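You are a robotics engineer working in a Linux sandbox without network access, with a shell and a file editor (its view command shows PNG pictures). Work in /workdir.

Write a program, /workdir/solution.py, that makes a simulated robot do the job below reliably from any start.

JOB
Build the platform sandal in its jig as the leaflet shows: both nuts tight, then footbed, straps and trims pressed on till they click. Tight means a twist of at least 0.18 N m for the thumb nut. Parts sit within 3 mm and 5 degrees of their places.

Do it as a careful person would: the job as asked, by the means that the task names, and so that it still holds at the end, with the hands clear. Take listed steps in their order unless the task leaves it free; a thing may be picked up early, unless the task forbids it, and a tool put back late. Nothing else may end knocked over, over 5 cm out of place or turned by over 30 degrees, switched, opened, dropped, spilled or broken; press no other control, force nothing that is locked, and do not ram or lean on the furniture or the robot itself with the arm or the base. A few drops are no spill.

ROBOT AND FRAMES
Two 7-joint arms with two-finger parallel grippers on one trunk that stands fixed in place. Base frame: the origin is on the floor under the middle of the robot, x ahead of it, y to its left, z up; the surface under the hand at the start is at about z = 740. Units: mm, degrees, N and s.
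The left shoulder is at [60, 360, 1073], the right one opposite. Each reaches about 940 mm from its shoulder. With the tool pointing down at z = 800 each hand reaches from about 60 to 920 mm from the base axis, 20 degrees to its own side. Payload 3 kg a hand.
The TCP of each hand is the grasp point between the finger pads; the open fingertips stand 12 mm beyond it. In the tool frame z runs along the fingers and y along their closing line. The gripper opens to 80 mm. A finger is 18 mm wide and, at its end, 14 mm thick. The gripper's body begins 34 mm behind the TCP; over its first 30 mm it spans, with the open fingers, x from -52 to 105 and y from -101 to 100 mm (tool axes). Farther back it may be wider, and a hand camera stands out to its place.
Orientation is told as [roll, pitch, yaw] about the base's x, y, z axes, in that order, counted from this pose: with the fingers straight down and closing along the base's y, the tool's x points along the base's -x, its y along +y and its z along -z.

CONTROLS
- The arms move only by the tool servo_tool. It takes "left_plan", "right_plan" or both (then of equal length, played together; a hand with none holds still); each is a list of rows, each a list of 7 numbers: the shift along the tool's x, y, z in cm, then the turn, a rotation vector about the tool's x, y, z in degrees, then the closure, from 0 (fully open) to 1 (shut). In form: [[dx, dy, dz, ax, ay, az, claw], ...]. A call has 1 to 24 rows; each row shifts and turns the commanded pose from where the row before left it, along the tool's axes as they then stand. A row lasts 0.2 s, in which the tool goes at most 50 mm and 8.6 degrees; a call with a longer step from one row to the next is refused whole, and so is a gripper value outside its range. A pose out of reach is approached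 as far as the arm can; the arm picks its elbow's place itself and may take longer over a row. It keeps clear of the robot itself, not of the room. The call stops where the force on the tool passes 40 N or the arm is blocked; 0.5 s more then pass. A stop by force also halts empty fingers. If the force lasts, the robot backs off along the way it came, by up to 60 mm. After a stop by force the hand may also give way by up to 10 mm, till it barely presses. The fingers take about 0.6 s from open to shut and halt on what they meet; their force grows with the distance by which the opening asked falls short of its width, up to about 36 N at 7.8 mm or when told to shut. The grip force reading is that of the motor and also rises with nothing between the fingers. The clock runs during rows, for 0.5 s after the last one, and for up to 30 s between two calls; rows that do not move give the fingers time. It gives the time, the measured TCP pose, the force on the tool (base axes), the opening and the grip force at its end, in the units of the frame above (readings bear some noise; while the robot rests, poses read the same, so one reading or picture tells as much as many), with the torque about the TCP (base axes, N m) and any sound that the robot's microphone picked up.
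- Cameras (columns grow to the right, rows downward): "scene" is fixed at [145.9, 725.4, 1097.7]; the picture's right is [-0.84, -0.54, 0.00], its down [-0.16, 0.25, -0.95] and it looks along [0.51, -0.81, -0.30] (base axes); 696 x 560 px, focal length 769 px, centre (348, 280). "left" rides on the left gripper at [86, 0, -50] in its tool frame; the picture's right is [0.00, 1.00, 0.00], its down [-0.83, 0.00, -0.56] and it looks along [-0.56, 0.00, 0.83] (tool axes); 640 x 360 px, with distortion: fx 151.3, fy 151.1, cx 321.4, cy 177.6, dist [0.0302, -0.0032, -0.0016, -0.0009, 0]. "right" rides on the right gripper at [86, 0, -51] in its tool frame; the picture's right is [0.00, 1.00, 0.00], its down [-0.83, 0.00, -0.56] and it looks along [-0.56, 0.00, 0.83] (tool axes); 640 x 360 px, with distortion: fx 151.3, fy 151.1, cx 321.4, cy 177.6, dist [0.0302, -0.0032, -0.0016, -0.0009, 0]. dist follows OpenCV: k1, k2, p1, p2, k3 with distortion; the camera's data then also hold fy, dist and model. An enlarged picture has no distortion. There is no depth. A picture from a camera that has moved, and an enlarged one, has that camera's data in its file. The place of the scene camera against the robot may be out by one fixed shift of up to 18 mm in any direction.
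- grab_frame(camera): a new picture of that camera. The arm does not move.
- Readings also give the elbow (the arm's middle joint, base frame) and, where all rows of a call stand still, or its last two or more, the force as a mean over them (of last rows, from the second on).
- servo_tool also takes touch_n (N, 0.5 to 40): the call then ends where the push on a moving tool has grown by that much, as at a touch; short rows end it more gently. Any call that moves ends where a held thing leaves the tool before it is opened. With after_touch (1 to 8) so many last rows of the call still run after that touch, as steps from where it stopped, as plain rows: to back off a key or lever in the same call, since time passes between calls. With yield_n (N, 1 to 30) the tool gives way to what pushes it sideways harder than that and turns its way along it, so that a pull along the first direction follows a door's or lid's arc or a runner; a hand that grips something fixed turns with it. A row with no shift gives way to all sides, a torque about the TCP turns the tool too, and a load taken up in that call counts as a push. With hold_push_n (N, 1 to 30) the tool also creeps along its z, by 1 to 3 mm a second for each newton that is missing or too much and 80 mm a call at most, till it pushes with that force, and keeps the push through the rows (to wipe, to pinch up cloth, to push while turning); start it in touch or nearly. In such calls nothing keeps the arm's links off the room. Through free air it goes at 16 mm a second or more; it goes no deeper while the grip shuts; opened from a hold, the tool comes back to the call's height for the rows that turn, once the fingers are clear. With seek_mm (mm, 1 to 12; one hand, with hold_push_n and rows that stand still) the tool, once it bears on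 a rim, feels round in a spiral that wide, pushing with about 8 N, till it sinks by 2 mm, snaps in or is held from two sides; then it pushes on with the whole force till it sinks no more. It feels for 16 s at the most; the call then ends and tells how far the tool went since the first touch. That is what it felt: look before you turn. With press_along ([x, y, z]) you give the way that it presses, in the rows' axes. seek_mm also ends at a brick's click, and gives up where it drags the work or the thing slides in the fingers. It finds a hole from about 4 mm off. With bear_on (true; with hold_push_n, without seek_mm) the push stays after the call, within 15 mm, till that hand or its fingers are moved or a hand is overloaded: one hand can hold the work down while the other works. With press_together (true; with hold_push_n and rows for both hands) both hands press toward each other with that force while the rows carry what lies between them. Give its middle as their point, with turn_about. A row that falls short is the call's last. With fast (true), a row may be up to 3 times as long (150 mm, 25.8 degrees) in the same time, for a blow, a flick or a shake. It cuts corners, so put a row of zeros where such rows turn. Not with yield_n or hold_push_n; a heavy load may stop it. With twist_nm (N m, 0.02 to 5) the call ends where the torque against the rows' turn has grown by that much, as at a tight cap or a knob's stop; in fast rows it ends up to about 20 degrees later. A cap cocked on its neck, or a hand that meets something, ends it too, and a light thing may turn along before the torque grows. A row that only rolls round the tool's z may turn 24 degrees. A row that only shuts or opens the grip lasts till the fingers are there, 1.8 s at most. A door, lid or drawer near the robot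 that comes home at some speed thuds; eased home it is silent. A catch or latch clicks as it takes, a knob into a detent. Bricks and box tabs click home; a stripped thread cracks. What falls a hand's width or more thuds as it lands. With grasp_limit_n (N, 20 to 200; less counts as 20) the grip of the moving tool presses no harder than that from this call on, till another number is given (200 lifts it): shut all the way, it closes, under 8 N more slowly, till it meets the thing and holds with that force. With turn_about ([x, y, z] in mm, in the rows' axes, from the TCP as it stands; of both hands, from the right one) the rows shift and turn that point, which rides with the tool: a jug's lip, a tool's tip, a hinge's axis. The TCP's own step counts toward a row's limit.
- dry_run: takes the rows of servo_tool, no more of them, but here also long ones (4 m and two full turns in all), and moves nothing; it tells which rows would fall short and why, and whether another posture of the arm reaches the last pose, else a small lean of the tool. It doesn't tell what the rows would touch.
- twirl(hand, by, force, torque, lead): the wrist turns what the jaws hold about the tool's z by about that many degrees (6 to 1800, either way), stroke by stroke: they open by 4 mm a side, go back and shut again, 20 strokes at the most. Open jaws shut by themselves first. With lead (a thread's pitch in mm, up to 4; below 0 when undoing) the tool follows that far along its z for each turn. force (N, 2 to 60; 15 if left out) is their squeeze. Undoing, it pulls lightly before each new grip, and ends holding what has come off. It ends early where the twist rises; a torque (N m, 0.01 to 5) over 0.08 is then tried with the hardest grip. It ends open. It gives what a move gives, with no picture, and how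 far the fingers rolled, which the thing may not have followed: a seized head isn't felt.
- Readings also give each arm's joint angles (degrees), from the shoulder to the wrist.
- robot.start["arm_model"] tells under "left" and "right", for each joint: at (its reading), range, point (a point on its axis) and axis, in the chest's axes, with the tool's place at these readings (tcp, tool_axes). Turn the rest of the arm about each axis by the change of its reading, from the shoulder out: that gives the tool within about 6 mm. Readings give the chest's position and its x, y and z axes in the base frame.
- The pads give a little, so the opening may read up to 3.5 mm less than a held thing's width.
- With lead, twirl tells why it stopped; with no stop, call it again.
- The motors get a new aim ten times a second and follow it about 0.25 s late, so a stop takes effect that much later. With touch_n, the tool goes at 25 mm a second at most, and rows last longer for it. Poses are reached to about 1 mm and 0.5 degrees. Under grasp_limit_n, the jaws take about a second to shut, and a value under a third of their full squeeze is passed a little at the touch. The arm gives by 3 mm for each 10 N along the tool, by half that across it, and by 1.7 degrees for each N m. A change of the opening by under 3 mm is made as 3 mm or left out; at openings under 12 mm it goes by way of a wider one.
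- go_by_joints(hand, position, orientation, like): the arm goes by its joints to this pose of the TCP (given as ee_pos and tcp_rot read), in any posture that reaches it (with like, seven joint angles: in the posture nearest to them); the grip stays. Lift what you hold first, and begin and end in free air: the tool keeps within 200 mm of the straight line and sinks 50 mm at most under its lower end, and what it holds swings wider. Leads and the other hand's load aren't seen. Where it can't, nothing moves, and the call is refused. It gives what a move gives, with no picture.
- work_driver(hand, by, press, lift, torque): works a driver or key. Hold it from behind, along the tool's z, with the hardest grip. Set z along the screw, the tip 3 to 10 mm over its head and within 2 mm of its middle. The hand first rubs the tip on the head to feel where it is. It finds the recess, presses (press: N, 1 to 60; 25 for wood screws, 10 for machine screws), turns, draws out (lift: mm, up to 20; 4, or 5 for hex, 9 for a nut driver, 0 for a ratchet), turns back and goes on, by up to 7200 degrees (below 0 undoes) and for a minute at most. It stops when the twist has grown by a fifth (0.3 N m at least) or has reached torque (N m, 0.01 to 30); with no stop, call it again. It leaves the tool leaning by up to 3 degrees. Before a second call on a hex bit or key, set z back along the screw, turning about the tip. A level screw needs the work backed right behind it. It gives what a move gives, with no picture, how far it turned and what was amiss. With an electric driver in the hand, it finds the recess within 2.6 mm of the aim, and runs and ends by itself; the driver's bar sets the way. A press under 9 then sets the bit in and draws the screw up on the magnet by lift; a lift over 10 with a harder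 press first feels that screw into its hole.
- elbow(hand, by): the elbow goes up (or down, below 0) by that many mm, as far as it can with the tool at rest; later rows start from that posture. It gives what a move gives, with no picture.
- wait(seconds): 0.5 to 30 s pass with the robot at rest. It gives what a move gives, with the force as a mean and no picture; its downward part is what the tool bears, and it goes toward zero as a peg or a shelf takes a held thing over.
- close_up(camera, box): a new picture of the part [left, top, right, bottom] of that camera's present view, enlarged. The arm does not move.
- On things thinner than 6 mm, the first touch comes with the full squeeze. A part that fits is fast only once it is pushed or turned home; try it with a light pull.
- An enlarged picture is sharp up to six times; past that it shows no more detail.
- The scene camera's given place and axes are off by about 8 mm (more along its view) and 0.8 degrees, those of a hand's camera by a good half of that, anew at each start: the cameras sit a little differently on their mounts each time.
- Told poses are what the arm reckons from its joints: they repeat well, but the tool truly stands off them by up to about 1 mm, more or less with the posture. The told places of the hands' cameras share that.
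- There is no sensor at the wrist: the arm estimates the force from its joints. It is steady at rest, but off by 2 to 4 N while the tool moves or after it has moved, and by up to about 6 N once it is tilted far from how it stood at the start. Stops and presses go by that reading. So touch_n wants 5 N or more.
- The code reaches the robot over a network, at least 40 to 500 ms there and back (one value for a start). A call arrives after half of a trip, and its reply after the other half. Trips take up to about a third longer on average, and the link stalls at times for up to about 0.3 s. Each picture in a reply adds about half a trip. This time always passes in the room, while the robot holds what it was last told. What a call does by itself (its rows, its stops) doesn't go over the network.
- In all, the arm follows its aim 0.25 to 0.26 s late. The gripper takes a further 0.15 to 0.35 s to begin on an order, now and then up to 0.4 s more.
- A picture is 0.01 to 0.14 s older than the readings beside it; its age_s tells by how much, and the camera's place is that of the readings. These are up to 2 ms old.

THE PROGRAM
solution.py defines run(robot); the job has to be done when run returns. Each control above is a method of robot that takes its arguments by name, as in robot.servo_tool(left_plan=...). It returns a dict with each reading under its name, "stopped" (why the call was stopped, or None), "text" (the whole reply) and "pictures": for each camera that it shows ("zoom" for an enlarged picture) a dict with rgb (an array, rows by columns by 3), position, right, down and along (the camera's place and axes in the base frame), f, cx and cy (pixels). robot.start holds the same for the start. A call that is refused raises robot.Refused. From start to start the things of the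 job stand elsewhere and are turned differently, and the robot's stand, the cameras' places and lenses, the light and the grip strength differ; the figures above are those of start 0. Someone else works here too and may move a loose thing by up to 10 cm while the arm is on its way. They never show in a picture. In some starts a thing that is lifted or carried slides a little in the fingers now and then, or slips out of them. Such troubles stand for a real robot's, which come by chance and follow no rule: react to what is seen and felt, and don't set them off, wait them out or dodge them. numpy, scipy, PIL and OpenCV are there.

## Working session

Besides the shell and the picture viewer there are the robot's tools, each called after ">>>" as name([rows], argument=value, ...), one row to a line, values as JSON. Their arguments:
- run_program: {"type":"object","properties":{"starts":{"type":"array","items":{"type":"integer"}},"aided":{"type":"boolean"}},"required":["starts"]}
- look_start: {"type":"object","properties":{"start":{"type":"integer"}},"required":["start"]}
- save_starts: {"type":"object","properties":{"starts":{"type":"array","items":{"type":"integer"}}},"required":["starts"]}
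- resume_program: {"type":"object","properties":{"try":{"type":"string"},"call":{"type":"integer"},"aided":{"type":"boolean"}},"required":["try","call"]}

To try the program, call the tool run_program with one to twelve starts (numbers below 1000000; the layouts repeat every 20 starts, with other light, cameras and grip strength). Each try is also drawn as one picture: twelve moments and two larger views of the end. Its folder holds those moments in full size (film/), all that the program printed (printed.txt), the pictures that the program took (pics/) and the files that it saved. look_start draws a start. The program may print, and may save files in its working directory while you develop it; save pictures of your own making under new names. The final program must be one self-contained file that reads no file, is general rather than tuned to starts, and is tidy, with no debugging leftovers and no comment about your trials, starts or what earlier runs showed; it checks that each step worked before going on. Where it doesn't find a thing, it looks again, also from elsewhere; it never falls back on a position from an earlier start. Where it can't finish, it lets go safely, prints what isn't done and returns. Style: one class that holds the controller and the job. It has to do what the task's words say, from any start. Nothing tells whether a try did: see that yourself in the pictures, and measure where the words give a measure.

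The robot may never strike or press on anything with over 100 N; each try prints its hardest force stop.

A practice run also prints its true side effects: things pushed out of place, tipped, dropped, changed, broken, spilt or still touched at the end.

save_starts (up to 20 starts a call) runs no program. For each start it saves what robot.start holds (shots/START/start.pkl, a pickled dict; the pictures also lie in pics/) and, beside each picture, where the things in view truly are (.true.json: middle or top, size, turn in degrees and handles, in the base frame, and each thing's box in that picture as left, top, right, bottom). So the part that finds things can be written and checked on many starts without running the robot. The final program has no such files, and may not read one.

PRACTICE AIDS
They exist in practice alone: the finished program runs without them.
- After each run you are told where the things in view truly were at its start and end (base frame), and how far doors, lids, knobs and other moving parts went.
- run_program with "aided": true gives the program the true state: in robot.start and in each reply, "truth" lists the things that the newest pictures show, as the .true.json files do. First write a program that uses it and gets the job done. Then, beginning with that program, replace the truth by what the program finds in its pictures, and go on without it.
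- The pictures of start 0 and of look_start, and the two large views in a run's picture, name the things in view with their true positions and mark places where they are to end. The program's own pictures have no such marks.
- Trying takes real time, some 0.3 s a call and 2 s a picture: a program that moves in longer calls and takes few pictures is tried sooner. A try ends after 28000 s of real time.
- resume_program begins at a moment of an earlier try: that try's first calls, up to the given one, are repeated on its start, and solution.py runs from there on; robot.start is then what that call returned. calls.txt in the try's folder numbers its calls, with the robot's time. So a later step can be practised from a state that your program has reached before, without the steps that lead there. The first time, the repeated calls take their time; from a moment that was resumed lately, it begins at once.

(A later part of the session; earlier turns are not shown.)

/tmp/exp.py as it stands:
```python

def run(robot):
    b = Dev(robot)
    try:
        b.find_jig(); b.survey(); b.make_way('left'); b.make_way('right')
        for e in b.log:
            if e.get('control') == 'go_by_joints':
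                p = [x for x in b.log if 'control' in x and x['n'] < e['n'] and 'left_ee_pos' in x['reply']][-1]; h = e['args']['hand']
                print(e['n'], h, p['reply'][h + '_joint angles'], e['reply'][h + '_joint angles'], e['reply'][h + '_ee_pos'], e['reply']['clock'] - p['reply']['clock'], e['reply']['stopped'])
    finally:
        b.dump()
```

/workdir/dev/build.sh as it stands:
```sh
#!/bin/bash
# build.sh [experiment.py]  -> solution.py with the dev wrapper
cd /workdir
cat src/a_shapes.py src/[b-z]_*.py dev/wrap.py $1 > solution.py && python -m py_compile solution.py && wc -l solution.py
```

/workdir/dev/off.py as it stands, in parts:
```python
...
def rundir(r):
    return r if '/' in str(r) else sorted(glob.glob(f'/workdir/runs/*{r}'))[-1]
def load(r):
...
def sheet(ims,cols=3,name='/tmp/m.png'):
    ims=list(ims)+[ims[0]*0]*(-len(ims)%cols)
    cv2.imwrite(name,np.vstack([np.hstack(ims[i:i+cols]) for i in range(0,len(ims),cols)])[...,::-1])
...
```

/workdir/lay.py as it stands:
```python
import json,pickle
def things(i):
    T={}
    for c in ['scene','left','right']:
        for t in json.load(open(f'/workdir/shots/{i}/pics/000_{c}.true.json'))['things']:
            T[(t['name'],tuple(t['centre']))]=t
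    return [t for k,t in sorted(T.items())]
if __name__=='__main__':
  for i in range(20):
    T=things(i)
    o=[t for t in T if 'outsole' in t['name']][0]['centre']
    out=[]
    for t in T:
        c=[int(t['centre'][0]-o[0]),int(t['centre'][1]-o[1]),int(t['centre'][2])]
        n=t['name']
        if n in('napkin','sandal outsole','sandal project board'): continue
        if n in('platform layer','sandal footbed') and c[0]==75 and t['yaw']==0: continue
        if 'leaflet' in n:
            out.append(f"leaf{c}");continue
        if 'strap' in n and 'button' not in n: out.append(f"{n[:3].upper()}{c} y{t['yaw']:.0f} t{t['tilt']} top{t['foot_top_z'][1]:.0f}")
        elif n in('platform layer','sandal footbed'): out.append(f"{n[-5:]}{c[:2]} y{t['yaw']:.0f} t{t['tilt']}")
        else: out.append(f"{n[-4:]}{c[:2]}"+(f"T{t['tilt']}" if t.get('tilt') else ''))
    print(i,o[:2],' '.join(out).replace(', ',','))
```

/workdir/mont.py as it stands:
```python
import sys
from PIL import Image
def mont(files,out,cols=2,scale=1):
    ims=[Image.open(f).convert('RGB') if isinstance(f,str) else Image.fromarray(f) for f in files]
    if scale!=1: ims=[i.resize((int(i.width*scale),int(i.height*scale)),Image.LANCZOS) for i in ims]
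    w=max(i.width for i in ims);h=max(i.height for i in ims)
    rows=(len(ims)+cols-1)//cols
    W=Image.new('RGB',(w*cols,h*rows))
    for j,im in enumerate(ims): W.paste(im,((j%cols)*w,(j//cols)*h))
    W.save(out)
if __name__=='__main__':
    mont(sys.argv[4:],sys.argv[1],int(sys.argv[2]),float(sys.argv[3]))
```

```bash
cd /workdir; ls runs | tail -5; ls runs/*024* | head -20; cat dev/off.py | head -80; cat dev/res.py
```

```text
024_start29
024_start31
024_start33
024_start34
024_start37
runs/024_start22:
calls.txt
film
film.png
log.pkl
notes.txt
pics
printed.txt
solution.py

runs/024_start25:
calls.txt
film
film.png
log.pkl
notes.txt
pics
printed.txt
solution.py

import sys,pickle,glob,time,numpy as np,cv2
sys.path.append('/workdir')
from mont import mont
exec(''.join(open(f).read() for f in sorted(glob.glob('/workdir/src/[a-z]_*.py'))).replace('def run(','def run_('))
np.set_printoptions(precision=1,suppress=True,linewidth=190)
def rundir(r):
    return r if '/' in str(r) else sorted(glob.glob(f'/workdir/runs/*{r}'))[-1]
def load(r):
    log=pickle.load(open(rundir(r)+'/log.pkl','rb'))
    V=[]
    for e in log:
        if 'view' in e:
            d=e['view'];V.append(SimpleNamespace(hand=d['hand'],tool=d['tool'],f=d['f'],centre=d['centre'],rgb=cv2.imdecode(d['png'],-1),free=cv2.imdecode(d['free'],-1),blurs={},tag=e['tag'],n=e['n'],truth=e['truth'],gap=e['gap'],lens=e['lens']))
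    for view in V:
        colours = np.log(view.rgb[::4, ::4][view.free[::4, ::4] > 0] + 12.0)
        colours = colours[colours.sum(axis=1) > np.percentile(colours.sum(axis=1), 30)]
        tint = np.ptp(colours, axis=1)
        view.grey = np.median(colours[tint <= np.percentile(tint, 25)], axis=0)
    return log,V
def builder(log,n=None):
    b=SandalBuilder.__new__(SandalBuilder)
    snaps=[e for e in log if 'snapshot' in e and (n is None or e['n']<=n)] or [e for e in log if 'snapshot' in e][:1]
    b.__dict__.update(pickle.loads(snaps[-1]['snapshot']));b.shapes=kit_shapes();b.grips={kind: (strap_grips if kind in STRAPS else flat_grips)(kind, model) for kind, model in b.shapes.items()}
    return b
def overlay(b,v,kind,pose,k=1,im=None,col=(0,255,0)):
    if im is None: im=cv2.resize(v.rgb,None,fx=k,fy=k,interpolation=cv2.INTER_CUBIC)
    _,px,_=b.shown_edges(v,b.shapes[kind] if isinstance(kind,str) else kind,pose)
    for p in px: cv2.circle(im,tuple(np.round(((p+.5)*k-.5)*4).astype(int)),2*k,col,-1,shift=2)
    return im
def zoom(b,v,kind,pose,pts=None,size=(426,400),fill=0.8,dots=True):
    b.lens[v.hand]=v.lens
    px=b.project(v,b.cloud(kind,pose) if pts is None else placed(pose,pts));c=(px.min(0)+px.max(0))/2;K=fill*min(size/np.ptp(px,axis=0))
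    M=np.array([[K,0,size[0]/2-K*c[0]],[0,K,size[1]/2-K*c[1]]])
    im=cv2.warpAffine(v.rgb,M,size,flags=cv2.INTER_CUBIC)
    im=np.clip(im*(200/np.percentile(im,95)),0,255).astype(np.uint8)
    _,p,_=b.shown_edges(v,b.shapes[kind],pose)
    for q in p@M[:,:2].T+M[:,2] if dots else (): cv2.circle(im,tuple(np.round(q).astype(int)),1,(0,255,0),-1)
    return im
def sheet(ims,cols=3,name='/tmp/m.png'):
    ims=list(ims)+[ims[0]*0]*(-len(ims)%cols)
    cv2.imwrite(name,np.vstack([np.hstack(ims[i:i+cols]) for i in range(0,len(ims),cols)])[...,::-1])
def bestfits(log,V,kind):
    vs={v.n:v for v in V};seen={}
    for e in log:
        if e.get('fit')==kind and len(e['views'])==1 and e['q']>=seen.get(e['views'][0],e)['q']: seen[e['views'][0]]=e
    return [(vs[n],e) for n,e in seen.items()]
"""res.py RUN CALL [code]: builds a solution.py that goes on from the snapshot at that call."""
import sys,pickle,zlib,base64,glob,os
run,n=sys.argv[1],int(sys.argv[2]);code=sys.argv[3] if len(sys.argv)>3 else 'b.build()'
d=sorted(glob.glob(f'/workdir/runs/*{run}'))[-1]
log=pickle.load(open(d+'/log.pkl','rb'))
snap=[e for e in log if 'snapshot' in e and e['n']<=n][-1]['snapshot'];print('snapshot at',pickle.loads(snap)['ncalls'])
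code=code.replace('\n','\n        ')
open('/tmp/exp.py','w').write(f'''

def run(robot):
    b = Dev(robot); b.restore(robot, {base64.b64encode(zlib.compress(snap))!r})
    b.ncalls = {n}
    try:
        {code}
    finally:
        b.dump()
''')
os.system('bash /workdir/dev/build.sh /tmp/exp.py')
```

```bash
cd /workdir; cat runs/024_start22/printed.txt | cut -c1-260; grep -n -E "STEP|TROUBLE|take|DROP|!|set_down|survey" runs/024_start22/notes.txt | cut -c1-240 | tail -60
```

```text
Step 5: dropped on purpose.
Step 6: dropped on purpose.
Step 7: the right arm did not get through (stopped in row 5 (right hand): the held thing left the tool; the commanded pose is now the measured one).
Step 7: the right arm did not get through (stopped in row 5 (right hand): the held thing left the tool; the commanded pose is now the measured one).
Step 7: no hand can take the nut where it lies.
Step 7: no hand can take the nut where it lies.
Step 7: the right arm did not get through (stopped in row 4 (right hand): the held thing left the tool; the commanded pose is now the measured one).
Step 7: the right arm did not get through (stopped in row 3 (right hand): the held thing left the tool; the commanded pose is now the measured one).
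Not fitted: nut, footbed, toe strap, instep strap, daisy, button.
calls 708 clock 1204.0 real 2636 cpu 214
1:0 t0 STEP 0 blue layer 
2:86 t134 survey [('nut', 783, -229, 754, 0.87), ('nut', 790, -40, 754, 0.87), ('dai', 790, -101, 756, 0.82), ('blu', 755, 161, 755, 0.87), ('blu', 756, -420, 755, 0.87), ('blu', 754, 271, 756, 0.84), ('ins', 878, -205, 762, 0.81), ('yel', 
6:92 t143 take blue layer right w 57 [ 733. -420.  763.    0.   -0.  180.] cost 4.7
13:105 t162 STEP 1 yellow layer 
17:111 t169 take yellow layer right w 57 [ 733. -310.  763.   -0.   -0.  180.] cost 4.4
24:124 t186 STEP 2 blue layer 
28:131 t198 take blue layer left w 57 [717. 160. 763.  -0.  -0.   0.] cost 3.4
38:149 t220 STEP 3 yellow layer 
42:157 t240 take nut right w 26.0 [790. -40. 765.   4. -14. 195.] cost 6.9
44:160 t243 set_down [ 755. -345.  765.  -14.   -4.  105.]
49:170 t260 take yellow layer right w 57 [725.  50. 763.  -0.  -0. 180.] cost 4.7
56:183 t276 STEP 4 blue layer 
60:190 t287 take blue layer left w 57 [717. 270. 763.  -0.  -0.   0.] cost 4.5
62:194 t292 DROP blue layer 0.49 [ 46.  192.6  60.9]
63:196 t295 TROUBLE ['attempt', 'carry_out', 'carry_out', 'lower'] Trouble('dropped on purpose')
64:196 t295 STEP 4 blue layer AGAIN
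70:239 t350 survey [('dai', 790, -101, 756, 0.79), ('foo', 796, -529, 758, 0.85), ('nut', 754, -346, 754, 0.76), ('blu', 726, 62, 755, 0.81), ('ins', 879, -204, 762, 0.81), ('toe', 855, -154, 762, 0.79), ('nut', 782, -229, 754, 0.72), ('but
74:245 t362 take nut right w 26.0 [ 757. -345.  765.    9.  -12.   39.] cost 6.3
76:248 t364 set_down [ 755. -345.  765.   11.  -11.   45.]
81:259 t381 take blue layer left w 57 [698.  89. 763.  -0.  -0. -45.] cost 3.3
88:272 t395 STEP 5 nut 
92:279 t408 take nut right w 26.0 [ 783. -229.  763.    0.    0.  117.] cost 5.7
94:283 t414 DROP nut 0.84 [ 15.1 -34.3 145.6]
95:285 t416 TROUBLE ['attempt', 'carry_out', 'carry_out', 'lower'] Trouble('dropped on purpose')
96:285 t416 STEP 5 nut AGAIN
100:381 t566 survey [('nut', 754, -346, 754, 0.84), ('dai', 789, -102, 756, 0.81), ('nut', 696, -166, 823, 0.77), ('but', 796, -188, 754, 0.75), ('foo', 797, -528, 757, 0.81), ('ins', 879, -205, 762, 0.8), ('toe', 855, -152, 762, 0.79)]
104:389 t582 take nut right w 26.0 [ 697. -164.  831.   -0.   -0.   -1.] cost 7.1
116:414 t762 STEP 6 nut 
120:420 t771 take nut right w 26.0 [ 755. -346.  763.   -0.   -0.   -2.] cost 7.7
122:424 t775    ! servo_tool  stopped in row 5 (right hand): the held thing left the tool; the commanded pose is now the measured one
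123:424 t775 TROUBLE ['lower', 'lower', 'travel', 'move'] Trouble('the right arm did not get through (stopped in row 5 (right hand): the held thing left the tool; the commanded pose is now the measured one)')
124:424 t775 STEP 6 nut AGAIN
128:467 t831 survey [('nut', 718, -304, 754, 0.8), ('dai', 790, -101, 756, 0.79), ('foo', 797, -528, 758, 0.85), ('ins', 879, -204, 762, 0.8), ('but', 796, -188, 754, 0.72), ('toe', 855, -154, 762, 0.79)]
132:473 t841 take nut right w 26.0 [ 719. -303.  763.    0.   -0.   75.] cost 7.7
134:477 t846    ! servo_tool thud stopped in row 5 (right hand): the held thing left the tool; the commanded pose is now the measured one
135:477 t846 TROUBLE ['lower', 'lower', 'travel', 'move'] Trouble('the right arm did not get through (stopped in row 5 (right hand): the held thing left the tool; the commanded pose is now the measured one)')
136:477 t846 STEP 6 nut AGAIN
140:520 t907 survey [('dai', 789, -102, 756, 0.8), ('nut', 712, -271, 755, 0.8), ('foo', 796, -529, 758, 0.79), ('ins', 880, -205, 762, 0.79), ('toe', 855, -155, 762, 0.78), ('but', 796, -188, 755, 0.69)]
141:520 t907 TROUBLE ['attempt', 'carry_out', 'carry_out', 'fetch'] Trouble('no hand can take the nut where it lies')
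142:520 t907 STEP 6 nut AGAIN
146:560 t968 survey [('dai', 789, -102, 756, 0.83), ('nut', 712, -271, 755, 0.81), ('ins', 879, -205, 762, 0.78), ('toe', 855, -155, 762, 0.77), ('but', 796, -188, 755, 0.67), ('foo', 797, -529, 758, 0.64)]
147:560 t968 TROUBLE ['attempt', 'carry_out', 'carry_out', 'fetch'] Trouble('no hand can take the nut where it lies')
148:560 t968 STEP 6 nut AGAIN
152:601 t1032 survey [('nut', 713, -271, 754, 0.82), ('dai', 790, -102, 756, 0.78), ('ins', 879, -204, 762, 0.82), ('foo', 797, -529, 758, 0.8), ('toe', 855, -154, 762, 0.79), ('but', 796, -188, 755, 0.61)]
156:607 t1047 take nut right w 26.0 [ 713. -270.  765.   13.    8.  121.] cost 12.0
158:610 t1049 set_down [ 755. -345.  765.   14.    4.  105.]
163:620 t1065 take nut right w 26.0 [ 756. -345.  763.   -0.   -0.    0.] cost 7.7
165:624 t1068    ! servo_tool  stopped in row 4 (right hand): the held thing left the tool; the commanded pose is now the measured one
166:624 t1068 TROUBLE ['lower', 'lower', 'travel', 'move'] Trouble('the right arm did not get through (stopped in row 4 (right hand): the held thing left the tool; the commanded pose is now the measured one)')
167:624 t1068 STEP 6 nut AGAIN
171:667 t1130 survey [('nut', 746, -308, 755, 0.82), ('dai', 789, -102, 756, 0.8), ('toe', 854, -153, 762, 0.81), ('but', 796, -188, 754, 0.73), ('foo', 796, -529, 757, 0.8), ('ins', 879, -204, 762, 0.79)]
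175:673 t1154 take button right w 22.0 [ 795. -187.  763.   -2.   -5.  165.] cost 9.0
177:676 t1156 set_down [ 665. -345.  763.    0.   -0.   75.]
182:686 t1175 take nut right w 26.0 [ 747. -305.  765.   15.   -5.   71.] cost 11.7
184:689 t1177 set_down [ 755. -345.  765.   13.   -7.   60.]
189:699 t1192 take nut right w 26.0 [ 755. -347.  763.   -0.   -0.    1.] cost 7.7
191:703 t1196    ! servo_tool  stopped in row 3 (right hand): the held thing left the tool; the commanded pose is now the measured one
192:703 t1196 TROUBLE ['lower', 'lower', 'travel', 'move'] Trouble('the right arm did not get through (stopped in row 3 (right hand): the held thing left the tool; the commanded pose is now the measured one)')
```

```bash
cd /workdir/dev; cat > /tmp/a.py <<'EOF'
from off import *
log,V=load('024_start22')
calls={e['n']:e for e in log if 'control' in e}
for n in (424,477,624,703):
    print('---',n)
    for k in range(n-3,n+1):
        e=calls[k]; r=e['reply']
        print(k,e['control'],len(e['args'].get('right_plan',[])),r.get('right_ee_pos'),r.get('right_tcp_rot'),r.get('right_grip_width'),r.get('right_gripper_force'),r.get('right_ft_force'),r.get('clock'))
    print(np.array(calls[n]['args']['right_plan']))
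EOF
python - < /tmp/a.py
```

```text
--- 424
421 servo_tool 1 [754.8, -345.0, 762.4] [0.0, 0.2, -1.7] 25.1 36.1 [-1.1, 0.1, 2.9] 771.7
422 servo_tool 3 [754.8, -345.4, 791.7] [0.0, 0.2, -1.7] 25.1 36.3 [-0.6, -0.3, -1.6] 772.9
423 close_up 0 None None None None None None
424 servo_tool 9 [719.0, -203.2, 871.7] [0.0, 0.0, -1.4] 0.0 24.4 [-2.0, -0.2, -0.4] 774.6
[[ 0.  -0.  -2.5  0.   0.   0.   1. ]
 [ 1.   3.7 -1.4  0.  -0.  -0.1  1. ]
 [ 1.   3.7 -1.4  0.  -0.  -0.1  1. ]
 [ 1.   3.7 -1.4  0.  -0.  -0.1  1. ]
 [ 1.   3.7 -1.4  0.  -0.  -0.1  1. ]
 [ 1.   3.7 -1.4  0.  -0.  -0.1  1. ]
 [ 1.   3.7 -1.4  0.  -0.  -0.1  1. ]
 [ 1.   3.7 -1.4  0.  -0.  -0.1  1. ]
 [ 1.   3.7 -1.4  0.  -0.  -0.1  1. ]]
--- 477
474 servo_tool 1 [718.6, -303.7, 762.9] [0.2, 0.0, 74.5] 25.1 35.8 [-2.0, 0.3, 0.8] 842.5
475 servo_tool 3 [718.2, -303.8, 793.0] [0.2, 0.0, 74.5] 25.1 36.5 [-1.2, -1.0, -3.1] 843.7
476 close_up 0 None None None None None None
477 servo_tool 12 [707.1, -230.0, 867.9] [0.1, 0.2, 53.5] 0.0 26.3 [-0.9, -1.6, -0.9] 845.7
[[-0.   0.  -2.5 -0.  -0.  -0.   1. ]
 [-0.   0.  -2.5  0.   0.   0.   1. ]
 [-2.4  1.1 -0.9 -0.   0.   7.5  1. ]
 [-2.2  1.4 -0.9 -0.   0.   7.5  1. ]
 [-2.   1.6 -0.9 -0.   0.   7.5  1. ]
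 [-1.8  1.9 -0.9 -0.   0.   7.5  1. ]
 [-1.5  2.1 -0.9 -0.   0.   7.5  1. ]
 [-1.2  2.3 -0.9 -0.   0.   7.5  1. ]
 [-0.9  2.4 -0.9  0.   0.   7.5  1. ]
 [-0.6  2.5 -0.9  0.   0.   7.5  1. ]
 [-0.3  2.6 -0.9  0.   0.   7.5  1. ]
 [ 0.1  2.6 -0.9  0.   0.   7.5  1. ]]
--- 624
621 servo_tool 1 [755.7, -344.9, 763.0] [0.0, 0.0, 0.3] 24.1 36.1 [-1.2, 0.1, 0.4] 1065.9
622 servo_tool 3 [755.2, -344.8, 792.6] [0.0, 0.1, 0.3] 24.1 35.6 [-1.5, -0.3, -2.1] 1067.0
623 close_up 0 None None None None None None
624 servo_tool 9 [730.6, -247.8, 855.1] [-0.1, -0.2, 0.3] 0.0 27.8 [-0.3, -0.3, 0.8] 1068.5
[[ 0.  -0.  -2.5 -0.  -0.   0.   1. ]
 [ 0.9  3.7 -1.4 -0.  -0.   0.1  1. ]
 [ 0.9  3.7 -1.4 -0.  -0.   0.1  1. ]
 [ 0.9  3.7 -1.4 -0.  -0.   0.1  1. ]
 [ 0.9  3.7 -1.4 -0.  -0.   0.1  1. ]
 [ 0.9  3.7 -1.4 -0.  -0.   0.1  1. ]
 [ 1.   3.7 -1.4 -0.  -0.   0.1  1. ]
 [ 1.   3.7 -1.4 -0.  -0.   0.1  1. ]
 [ 1.   3.7 -1.4 -0.  -0.   0.1  1. ]]
--- 703
700 servo_tool 1 [755.4, -347.0, 763.2] [0.0, 0.1, 0.5] 23.9 36.1 [-2.9, 0.7, 1.8] 1193.6
701 servo_tool 3 [754.7, -346.1, 792.5] [0.0, 0.1, 0.5] 23.9 35.8 [-0.9, -0.5, -1.0] 1194.8
702 close_up 0 None None None None None None
703 servo_tool 9 [738.5, -278.8, 843.9] [-0.1, 0.0, 0.4] 0.0 28.1 [-1.8, -0.9, -0.2] 1196.2
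[[ 0.  -0.  -2.5  0.   0.  -0.   1. ]
 [ 0.9  3.8 -1.4  0.   0.   0.2  1. ]
 [ 0.9  3.8 -1.4  0.   0.   0.2  1. ]
 [ 0.9  3.7 -1.4  0.   0.   0.2  1. ]
 [ 0.9  3.7 -1.4  0.   0.   0.2  1. ]
 [ 0.9  3.7 -1.4  0.   0.   0.2  1. ]
 [ 0.9  3.7 -1.4  0.   0.   0.2  1. ]
 [ 1.   3.7 -1.4  0.   0.   0.2  1. ]
 [ 1.   3.7 -1.4  0.   0.   0.2  1. ]]
```

```bash
cd /workdir; for d in runs/0{19,2}*; do if [ -f $d/notes.txt ]; then awk -v d=$d '/ take /{k=$4" "$5; t=$2} /left the tool/ && /!/{print d, $1, $2, "took", k, t, $0}' $d/notes.txt | cut -c1-130; fi; done
```

```text
runs/021_start20 539 t1094 took daisy right t1091 539 t1094    ! servo_tool  stopped in row 3 (right hand): the held thing left th
runs/021_start20 683 t1317 took daisy right t1313 683 t1317    ! servo_tool  stopped in row 3 (right hand): the held thing left th
runs/021_start26 305 t828 took footbed right t822 305 t828    ! servo_tool  stopped in row 7 (right hand): the held thing left the
runs/021_start35 585 t1145 took daisy right t1034 585 t1145    ! servo_tool  stopped in row 20 (right hand): the held thing left t
runs/023_start20 136 t182 took blue layer t177 136 t182    ! servo_tool  stopped in row 4 (left hand): the held thing left the too
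runs/023_start20 250 t357 took yellow layer t353 250 t357    ! servo_tool thud stopped in row 5 (left hand): the held thing left t
runs/023_start20 390 t695 took nut left t691 390 t695    ! servo_tool  stopped in row 5 (left hand): the held thing left the tool;
runs/023_start33 106 t142 took blue layer t130 106 t142    ! servo_tool  stopped in row 1 (right hand): the held thing left the to
runs/023_start33 256 t342 took yellow layer t339 256 t342    ! servo_tool  stopped in row 3 (left hand): the held thing left the t
runs/023_start33 408 t537 took nut right t532 408 t537    ! servo_tool  stopped in row 6 (right hand): the held thing left the too
runs/024_start22 424 t775 took nut right t771 424 t775    ! servo_tool  stopped in row 5 (right hand): the held thing left the too
runs/024_start22 477 t846 took nut right t841 477 t846    ! servo_tool thud stopped in row 5 (right hand): the held thing left the
runs/024_start22 624 t1068 took nut right t1065 624 t1068    ! servo_tool  stopped in row 4 (right hand): the held thing left the 
runs/024_start22 703 t1196 took nut right t1192 703 t1196    ! servo_tool  stopped in row 3 (right hand): the held thing left the 
runs/024_start31 98 t146 took blue layer t137 98 t146    ! servo_tool  stopped in row 1 (right hand): the held thing left the tool
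runs/024_start33 107 t153 took blue layer t140 107 t153    ! servo_tool  stopped in row 16 (left hand): the held thing left the to
runs/024_start33 501 t776 took button right t772 501 t776    ! servo_tool  stopped in row 9 (right hand): the held thing left the 
```

```bash
cd /workdir; for s in 25 28 29 31 33 34 37; do echo == $s; cut -c1-120 runs/024_start$s/printed.txt; grep -E "DROP" runs/024_start$s/notes.txt | cut -c1-200; done
```

```text
== 25
Step 4: dropped on purpose.
Step 4: no hand can take the yellow layer where it lies.
Step 4: no hand can take the yellow layer where it lies.
Step 4: no hand can take the yellow layer where it lies.
Step 4: no hand can take the yellow layer where it lies.
Step 4: no hand can take the yellow layer where it lies.
Not fitted: yellow layer, blue layer, nut, nut, footbed, toe strap, instep strap, daisy, button.
calls 615 clock 978.6 real 1590 cpu 220
153 t223 DROP yellow layer 0.77 [18.6 32.5 80.1]
== 28
Step 2: dropped on purpose.
Step 2: no hand can take the yellow layer where it lies.
Step 2: no hand can take the yellow layer where it lies.
Step 2: no hand can take the yellow layer where it lies.
Step 2: no hand can take the yellow layer where it lies.
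Step 2: no hand can take the yellow layer where it lies.
Not fitted: yellow layer, blue layer, yellow layer, blue layer, nut, nut, footbed, toe strap, instep strap, daisy, butto
calls 849 clock 1731.0 real 2490 cpu 314
115 t206 DROP yellow layer 0.49 [46.7 88.5 64.6]
== 29
Step 2: dropped on purpose.
Step 2: the yellow layer would not go onto its seat.
Step 2: the yellow layer would not go onto its seat.
Step 2: the yellow layer would not go onto its seat.
Step 2: the yellow layer would not go onto its seat.
Step 2: the yellow layer would not go onto its seat.
Not fitted: yellow layer, blue layer, yellow layer, blue layer, nut, nut, footbed, toe strap, instep strap, daisy, butto
calls 990 clock 1683.6 real 3035 cpu 381
150 t261 DROP yellow layer 0.56 [ 36.5 -83.   66. ]
== 31
Step 1: dropped on purpose.
Step 1: the right arm did not get through (stopped in row 5 (right hand): the force on the tool passed its limit at 40 N
Step 1: the right arm did not get through (stopped in row 5 (right hand): the force on the tool passed its limit at 40 N
Step 1: the right arm did not get through (stopped in row 5 (right hand): the force on the tool passed its limit at 40 N
Step 1: the blue layer has slid too far in the fingers.
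Step 1: the blue layer has slid too far in the fingers.
Not fitted: blue layer, yellow layer, blue layer, yellow layer, blue layer, nut, nut, footbed, toe strap, instep strap, 
calls 944 clock 1520.8 real 2715 cpu 328
96 t143 DROP blue layer 0.74 [ 22.6 -74.9  77.8]
== 33
Step 1: the blue layer has slipped out of the fingers.
Step 4: dropped on purpose.
Step 4: no yellow layer was found.
Step 4: the right arm did not get through (stopped in row 9 (right hand): the held thing left the tool; the commanded po
Step 4: no hand can take the yellow layer where it lies.
Step 4: no yellow layer was found.
Step 4: no hand can take the yellow layer where it lies.
Not fitted: yellow layer, blue layer, nut, nut, footbed, toe strap, instep strap, daisy, button.
calls 834 clock 1242.3 real 2256 cpu 404
213 t332 DROP yellow layer 0.94 [ 3.6 -9.3 90.1]
== 34
Step 1: the blue layer is not where it was.
Step 2: dropped on purpose.
Step 2: no hand can take the yellow layer where it lies.
Step 2: no hand can take the yellow layer where it lies.
Step 2: no hand can take the yellow layer where it lies.
Step 2: no hand can take the yellow layer where it lies.
Step 2: no hand can take the yellow layer where it lies.
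Not fitted: yellow layer, blue layer, yellow layer, blue layer, nut, nut, footbed, toe strap, instep strap, daisy, butto
calls 895 clock 1529.7 real 2527 cpu 373
158 t260 DROP yellow layer 0.52 [40.2 82.4 63.7]
== 37
Step 1: the blue layer is not where it was.
Step 4: dropped on purpose.
Step 4: no hand can take the yellow layer where it lies.
Step 4: no hand can take the yellow layer where it lies.
Step 4: no hand can take the yellow layer where it lies.
Step 4: no hand can take the yellow layer where it lies.
Step 4: no hand can take the yellow layer where it lies.
Not fitted: yellow layer, blue layer, nut, nut, footbed, toe strap, instep strap, daisy, button.
calls 953 clock 1616.8 real 2663 cpu 372
212 t337 DROP yellow layer 0.64 [33.6 60.9 68.8]
```

```bash
cd /workdir/dev; cat fake.py | head -120; cat all20.sh; cat sub.py
```

```text
"""A kinematic stand-in for the robot, to try the planner and the job's flow without pictures."""
from off import *
from lay import things
class Fake(SandalBuilder):
    def __init__(s,i,seed=0,o=None):
        st=pickle.load(open(f'/workdir/shots/{i}/start.pkl','rb'))
        super().__init__(SimpleNamespace(start=st,Refused=KeyError));s.T=things(i);s.out=[];s.rng=np.random.default_rng(seed)
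        c=[t for t in s.T if 'outsole' in t['name']][0]['centre'];s.d=np.zeros(2) if o is None else np.subtract(o,c[:2])
        s.J=frame([*(c[:2]+s.d),750],[0,0,-90]);s.w=80
    def pose(s,h): return s.aim[h] if hasattr(s,'aim') else super().pose(h)
    def gap(s,h): return s.w
    def play(s,h,poses,**k):
        s.rows(h,poses);s.aim[h]=poses[-1];s.clicked|='hold_push_n' in k
        m=max(s.strain(h,p) for p in poses)
        if m>1.05:
            import traceback
            w=max(poses,key=lambda p:s.strain(h,p))
            s.out.append(f'!strain{m:.2f}'+str([f.name for f in traceback.extract_stack()[-5:-2]])+str(s.spelled(h,w).round())+str(s.spelled(h,poses[-1]).round()))
    def can_follow(s,h,g): return True
    def find_outsole(s): return s.J
    def calibrate(s,h,o): return o
    def survey(s):
        s.parts=[]
        for t in s.T:
            n=t['name'];c=np.array(t['centre'],float);c[:2]+=s.d
            k=next((k for k in('toe strap','instep strap','nut','daisy','button','footbed','layer') if k in n),None)
            if not k: continue
            if k=='layer': k='yellow layer' if abs(abs(c[1]-s.J[1,3])-180)<30 else 'blue layer'
            R=turn([0,0,t['yaw']])
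            if k in STRAPS and t['tilt']>45: R=turn([0,0,t['yaw']+s.rng.choice([0,90,180,270])])@turn([0,90,0])
            p=frame([c[0],c[1],750 if k!='button' or c[2]>750 else 740])@s.resting(k,R)
            if k in STRAPS:
                over=s.cloud(k,p)[:,0].max()-(s.J[0,3]+250)
                if over>0:p=frame([-over,0,0])@p
            s.parts.append(SimpleNamespace(kind=k,pose=p))
        if s.surveys: raise SystemError
        s.surveys=1
    def inspect(s,h,p): pass
    def check_load(s,h): pass
    def sight(s,h,k,p,*a): return p,1

    def screw_down(s,*a): pass
    def note(s,*a): pass
    def take(s,part,plan):
        s.w=plan.grip.width;s.out.append(f"{plan.hand[0]}:{part.kind[:3]}"+('' if plan.grip.width>20 else 'W')+(f'/{slant(part.pose@plan.grip.pose):.0f}' if slant(part.pose@plan.grip.pose)>1 else '')+(f'({plan.cost:.0f})' if plan.cost>9 else ''));super().take(part,plan)
    def set_down(s,*a): s.out.append('>');super().set_down(*a)
    def drag(s,part,plan): s.out.append(f'drag/{slant(s.aim[plan.hand]):.0f}');super().drag(part,plan)
if __name__=='__main__':
    import builtins;P=print
    for a in sys.argv[1:]:
        i,*o=map(int,a.split(','))
        f=Fake(i,o=o or None);t=time.time()
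        builtins.print=lambda *x:None if 'built' in str(x[0]) else f.out.append('['+str(x[0])+']')
        try:f.build()
        except SystemError: pass
        finally:builtins.print=P
        print(a,f'{time.time()-t:.0f}s',' '.join(f.out))
(python fake.py 0 1 2 3 4 5 6 7 8 9 > /tmp/f1 2>&1 & python fake.py 10 11 12 13 14 15 16 17 18 19 >/tmp/f2 2>&1; wait; cat /tmp/f1 /tmp/f2 | cut -c1-400)
def sub(p,a,b):
    p='/workdir/'+p;s=open(p).read(); assert s.count(a)==1,(p,s.count(a),a); open(p,'w').write(s.replace(a,b))
def between(p,a,b,new):
    p='/workdir/'+p;s=open(p).read(); assert s.count(a)==1,(p,s.count(a),a);i=s.index(a);j=s.index(b,i+1) if b else len(s); open(p,'w').write(s[:i]+new+s[j:])
```

```bash
cd /workdir/dev; ls ../runs/024_start25/film; cat > /tmp/a.py <<'EOF'
from off import *
ims=[]
for s in (25,28,31,33,34,37):
    log,V=load(f'024_start{s}')
    vs=[v for v in V if 'look_over' in v.tag] or [v for v in V if 'look_round' in v.tag]
    v=vs[-1] if 'look_over' in vs[-1].tag else vs[-2]
    ims.append(cv2.resize(v.rgb,(640,360)))
    print(s,v.tag,v.n,[(t['name'],t['centre'],t.get('yaw'),t.get('tilt')) for t in v.truth if 'layer' in t['name'] and t.get('tilt',0)>2 or 'outsole' in t['name']])
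sheet(ims,2)
EOF
python - < /tmp/a.py
```

```text
00_0s.png
01_42s.png
02_70s.png
03_126s.png
04_180s.png
05_224s.png
06_311s.png
07_389s.png
08_553s.png
09_766s.png
10_854s.png
11_979s.png
25 un_code/build/attempt/attempt/survey/survey/look_over_sandal 611 [('platform layer', [694.0, -133.0, 776.0], -87.0, 35), ('sandal outsole', [630.0, -180.0, 789.0], -90.0, 0)]
28 un_code/build/attempt/attempt/survey/survey/look_over_sandal 845 [('platform layer', [732.0, 65.0, 768.0], -66.0, 18), ('sandal outsole', [678.0, -33.0, 789.0], -90.0, 0)]
31 un_code/build/attempt/attempt/survey/survey/look_over_sandal 913 [('sandal outsole', [629.0, -172.0, 789.0], -90.0, 0)]
33 un_code/build/attempt/attempt/survey/survey/look_over_sandal 830 [('platform layer', [643.0, -40.0, 780.0], -89.0, 38), ('sandal outsole', [580.0, -29.0, 789.0], -90.0, 0)]
34 un_code/build/attempt/attempt/survey/survey/look_over_sandal 891 [('platform layer', [570.0, -90.0, 767.0], -86.0, 3), ('platform layer', [623.0, -5.0, 772.0], -64.0, 23), ('sandal outsole', [571.0, -91.0, 792.0], -86.0, 3)]
37 un_code/build/attempt/attempt/survey/survey/look_over_sandal 949 [('platform layer', [731.0, -16.0, 767.0], -65.0, 7), ('sandal outsole', [664.0, -99.0, 792.0], -86.0, 2)]
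```

View /tmp/m.png

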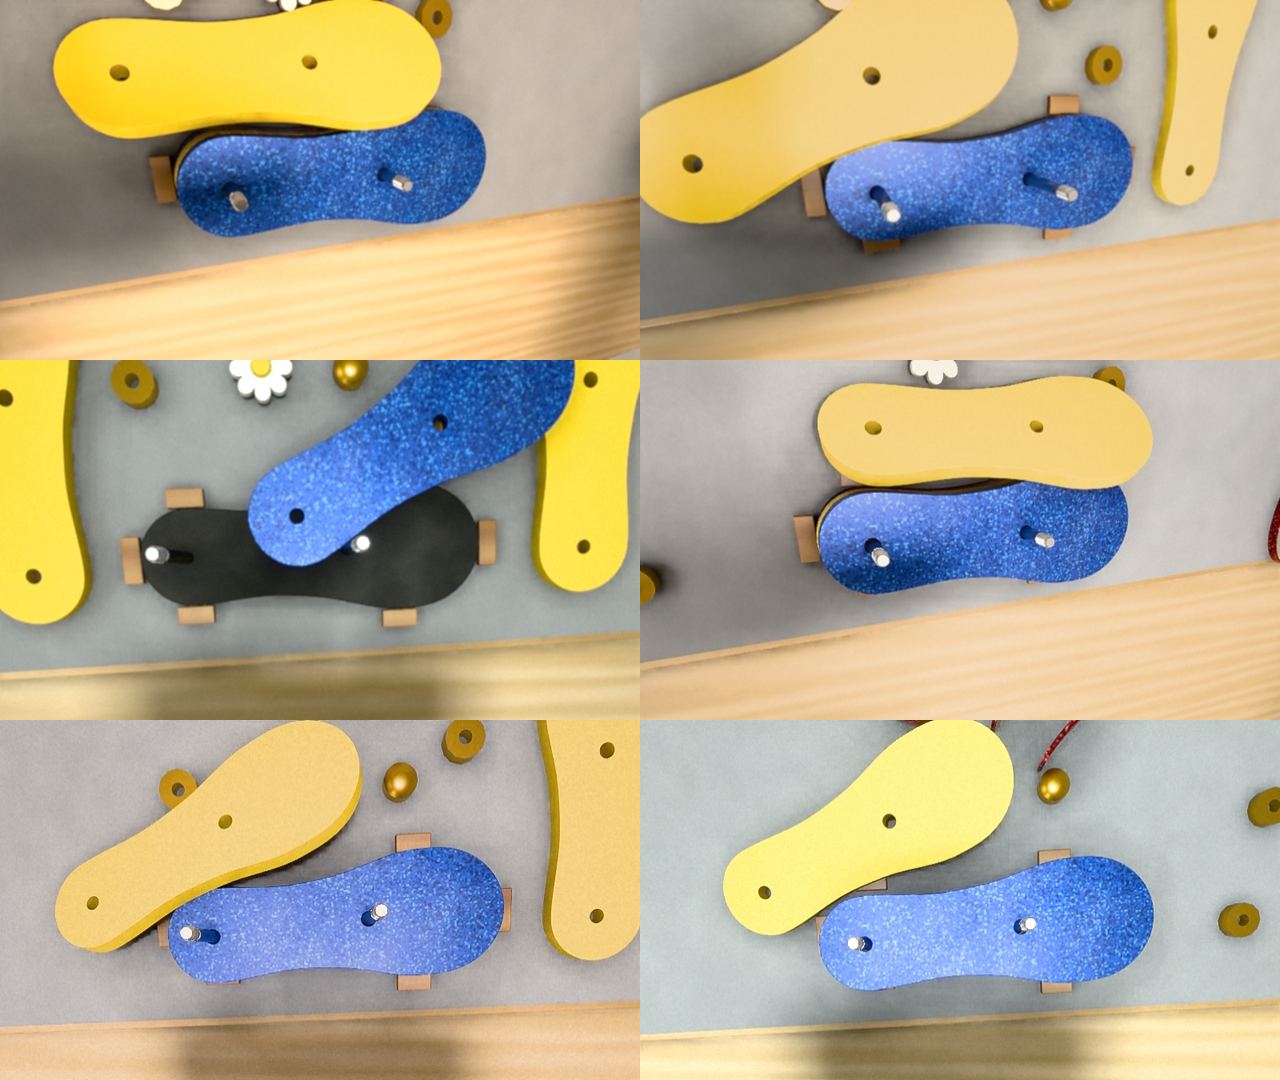

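```bash
cd /workdir; for x in "023_start33 106" "024_start31 98" "024_start33 107" "021_start35 585"; do set -- $x; echo == $x; grep -B9 -A3 -E "^$2 .*!" runs/$1/notes.txt | cut -c1-170; done
```

```text
== 023_start33 106
94 t126   inspect [0.92, 0.93, 0.93, 0.93] [ 0.  -0.  -0.1] [ 0.  -0.   0.2]
96 t127   inspect [0.91, 0.92, 0.92, 0.92] [ 0.1 -0.3 -0.1] [-0. -0. -0.]
97 t130   feel 10 False [-0.6 -0.3 -0.1] [-1.6, -1.2, 3.3] None
97 t130 take blue layer right w 57 [ 634. -320.  763.   -0.   -0.  180.] cost 4.4
100 t132   load q0.90 [ 0.5  0.  -0. ] [ 0.1  0.1 -0.1] gap 56.4
102 t136   load q0.87 [ 3.  -0.   0.4] [ 0.2 -0.6 -0. ] gap 55.9
102 t136 TROUBLE ['attempt', 'carry_out', 'carry_out', 'lower'] Trouble('the blue layer has slid too far in the fingers')
102 t136 STEP 0 blue layer AGAIN
104 t139 set_down [ 634. -320.  763.   -0.   -0.  180.]
106 t142    ! servo_tool  stopped in row 1 (right hand): the held thing left the tool; the commanded pose is now the measured one
106 t142   feel 6 True [-0.6 -0.5 40.2] [2.9, -0.8, -1.3] None
112 t149   sight blue layer q0.38 [-0.2 -0.3  0.4] [-0.2 -0.3  0.2]
113 t149   sight blue layer q0.40 [ 1.   0.2 -0.1] [-0.  -0.2 -0.1]
== 024_start31 98
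0 t0 STEP 0 blue layer 
86 t129 survey [('nut', 735, -74, 755, 0.9), ('dai', 740, -151, 756, 0.83), ('but', 739, -208, 755, 0.82), ('toe', 814, -122, 778, 0.89), ('blu', 702, 245, 756, 0.89), ('
89 t132   inspect [0.94, 0.93, 0.94, 0.93, 0.93, 0.94] [-0.3 -0.7  0.1] [-0.  -0.   0.1]
91 t134   inspect [0.93, 0.93, 0.94, 0.93, 0.93, 0.93] [-0.3  0.1  0. ] [ 0. -0. -0.]
92 t137   feel 10 False [ 1.   0.2 -0.1] [-1.0, -0.9, 0.9] None
92 t137 take blue layer right w 57 [ 683. -470.  763.    0.   -0.  180.] cost 4.9
95 t140   load q0.86 [-0.9  0.3 -0.6] [0.1 0.1 0.2] gap 56.8
96 t143 DROP blue layer 0.74 [ 22.6 -74.9  77.8]
98 t146    ! servo_tool  stopped in row 1 (right hand): the held thing left the tool; the commanded pose is now the measured one
99 t146 TROUBLE ['attempt', 'carry_out', 'carry_out', 'lower'] Trouble('dropped on purpose')
99 t146 STEP 0 blue layer AGAIN
106 t153   sight blue layer q0.41 [ 2.2  1.8 -1.1] [-1.1 -0.1  1.3]
== 024_start33 107
90 t122   inspect [0.62, 0.92, 0.66, 0.92, 0.92, 0.93] [-8.2 -1.8 -0. ] [-0.  -0.   0.1]
96 t135   inspect [0.91, 0.91, 0.93, 0.91, 0.91, 0.93] [ 0.1 -0.4 -0.1] [-0.  -0.  -0.2]
98 t137   inspect [0.88, 0.88, 0.89, 0.87, 0.87, 0.89] [-0.1 -0.1 -0. ] [ 0. -0. -0.]
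99 t140   feel 10 False [-0.2 -0.2  0.4] [-1.9, -0.4, 1.7] None
99 t140 take blue layer left w 57 [617. 260. 763.  -0.  -0.  -0.] cost 4.2
102 t142   load q0.85 [-0.3  0.2 -0. ] [-0.1 -0.1 -0.1] gap 56.2
104 t146   load q0.84 [0.  0.1 0. ] [ 0.   0.  -0.1] gap 56.2
106 t149   feel 6 False [ 0.1  0.1 -0.3] [-2.4, -1.1, 2.2] None
106 t149    hop 0 [0. 0. 0.] [  0.1   0.1 -57.7] 57.7 False
107 t153    ! servo_tool  stopped in row 16 (left hand): the held thing left the tool; the commanded pose is now the measured one
107 t153   feel 14 True [ 0.1  0.1 14. ] [-2.1, -0.1, 1.0] None
110 t156   load q0.84 [ 0. -0. -0.] [0. 0. 0.] gap 0.0
110 t156 TROUBLE ['lower', 'lower', 'check_load', 'check_load'] Trouble('the blue layer has slipped out of the fingers')
== 021_start35 585
572 t1113    lower False [1.  1.7 6.8] 
575 t1115   sight toe strap q0.42 [-2.7 -1.2  0.2] [-0.1  0.8  0.4]
577 t1116   load q0.63 [ 0.1 -0.  -0.1] [-0.2  1.  -0. ] gap 36.7
579 t1118   feel 6 True [ 0.8 -0.3  9.3] [1.4, 0.1, 1.2] None
580 t1121    nudge [ 1.7 -0.8  7.3] None
581 t1137    lower False [4.7 0.2 2.7] 
582 t1138 TROUBLE ['attempt', 'carry_out', 'carry_out', 'lower'] Trouble('the daisy would not go onto its seat')
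582 t1138 STEP 10 daisy AGAIN
584 t1140 set_down [743. -70. 765.  -0.   0. 161.]
585 t1145    ! servo_tool  stopped in row 20 (right hand): the held thing left the tool; the commanded pose is now the measured one
585 t1145 TROUBLE ['set_down', 'set_down', 'travel', 'move'] Trouble('the right arm did not get through (stopped in row 20 (right hand): the held thing left the tool; the
585 t1145 STEP 10 daisy AGAIN
592 t1152   sight daisy q0.33 [-0.4 -0.   0.5] [ 0.4 -0.1 -1.3]
```

```bash
cd /workdir/dev; cat > /tmp/a.py <<'EOF'
from off import *
for r,n,k in (('021_start20',539,'daisy'),('021_start20',683,'daisy'),('021_start35',585,'daisy'),('024_start33',501,'button'),('023_start20',390,'nut'),('023_start33',408,'nut'),('021_start26',305,'footbed')):
    try: log=pickle.load(open(rundir(r)+'/log.pkl','rb'))
    except Exception as e: print(r,e); continue
    seen=[]
    for e in log:
        if 'view' in e and e['truth'] and n-8<e['n']<n+60:
            x=[(t['centre'],t.get('tilt')) for t in e['truth'] if k in t['name']]
            if x and (not seen or seen[-1][1]!=x): seen.append((e['n'],x))
    print(r,k,seen[:6])
EOF
python - < /tmp/a.py
```

```text
021_start20 daisy [(534, [([657.0, -294.0, 758.0], 0)]), (546, [([656.0, -294.0, 758.0], 0)]), (591, [([656.0, -294.0, 788.0], 1)]), (593, [([580.0, -140.0, 986.0], 0)]), (595, [([580.0, -140.0, 906.0], 1)])]
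021_start20 daisy [(676, [([656.0, -296.0, 758.0], 0)]), (682, [([656.0, -296.0, 788.0], 1)]), (690, [([655.0, -294.0, 758.0], 0)]), (734, [([656.0, -294.0, 788.0], 1)]), (736, [([581.0, -139.0, 985.0], 1)]), (738, [([581.0, -139.0, 906.0], 1)])]
021_start35 daisy [(592, [([728.0, -79.0, 758.0], 0)]), (637, [([727.0, -78.0, 788.0], 0)]), (639, [([631.0, -140.0, 984.0], 0)]), (641, [([629.0, -141.0, 906.0], 0)])]
024_start33 button [(494, [([560.0, 189.0, 757.0], 0)]), (500, [([561.0, 188.0, 787.0], 1)]), (508, [([562.0, 185.0, 757.0], 0)])]
023_start20 nut [(383, [([690.0, 10.0, 755.0], 0), ([580.0, -102.0, 823.0], 0)]), (389, [([690.0, 11.0, 784.0], 1), ([580.0, -102.0, 823.0], 0)]), (397, [([649.0, 6.0, 755.0], 0), ([580.0, -102.0, 823.0], 0)]), (449, [([649.0, 5.0, 785.0], 0), ([580.0, -102.0, 823.0], 0)])]
023_start33 nut [(401, [([566.0, -246.0, 755.0], 0), ([620.0, -164.0, 755.0], 0)]), (407, [([566.0, -246.0, 786.0], 0), ([620.0, -164.0, 755.0], 0)]), (415, [([577.0, -128.0, 823.0], 0), ([620.0, -164.0, 755.0], 0)])]
021_start26 footbed [(298, [([655.0, -466.0, 758.0], 0)]), (304, [([655.0, -466.0, 788.0], 0)]), (312, [([636.0, -377.0, 758.0], 0)])]
```

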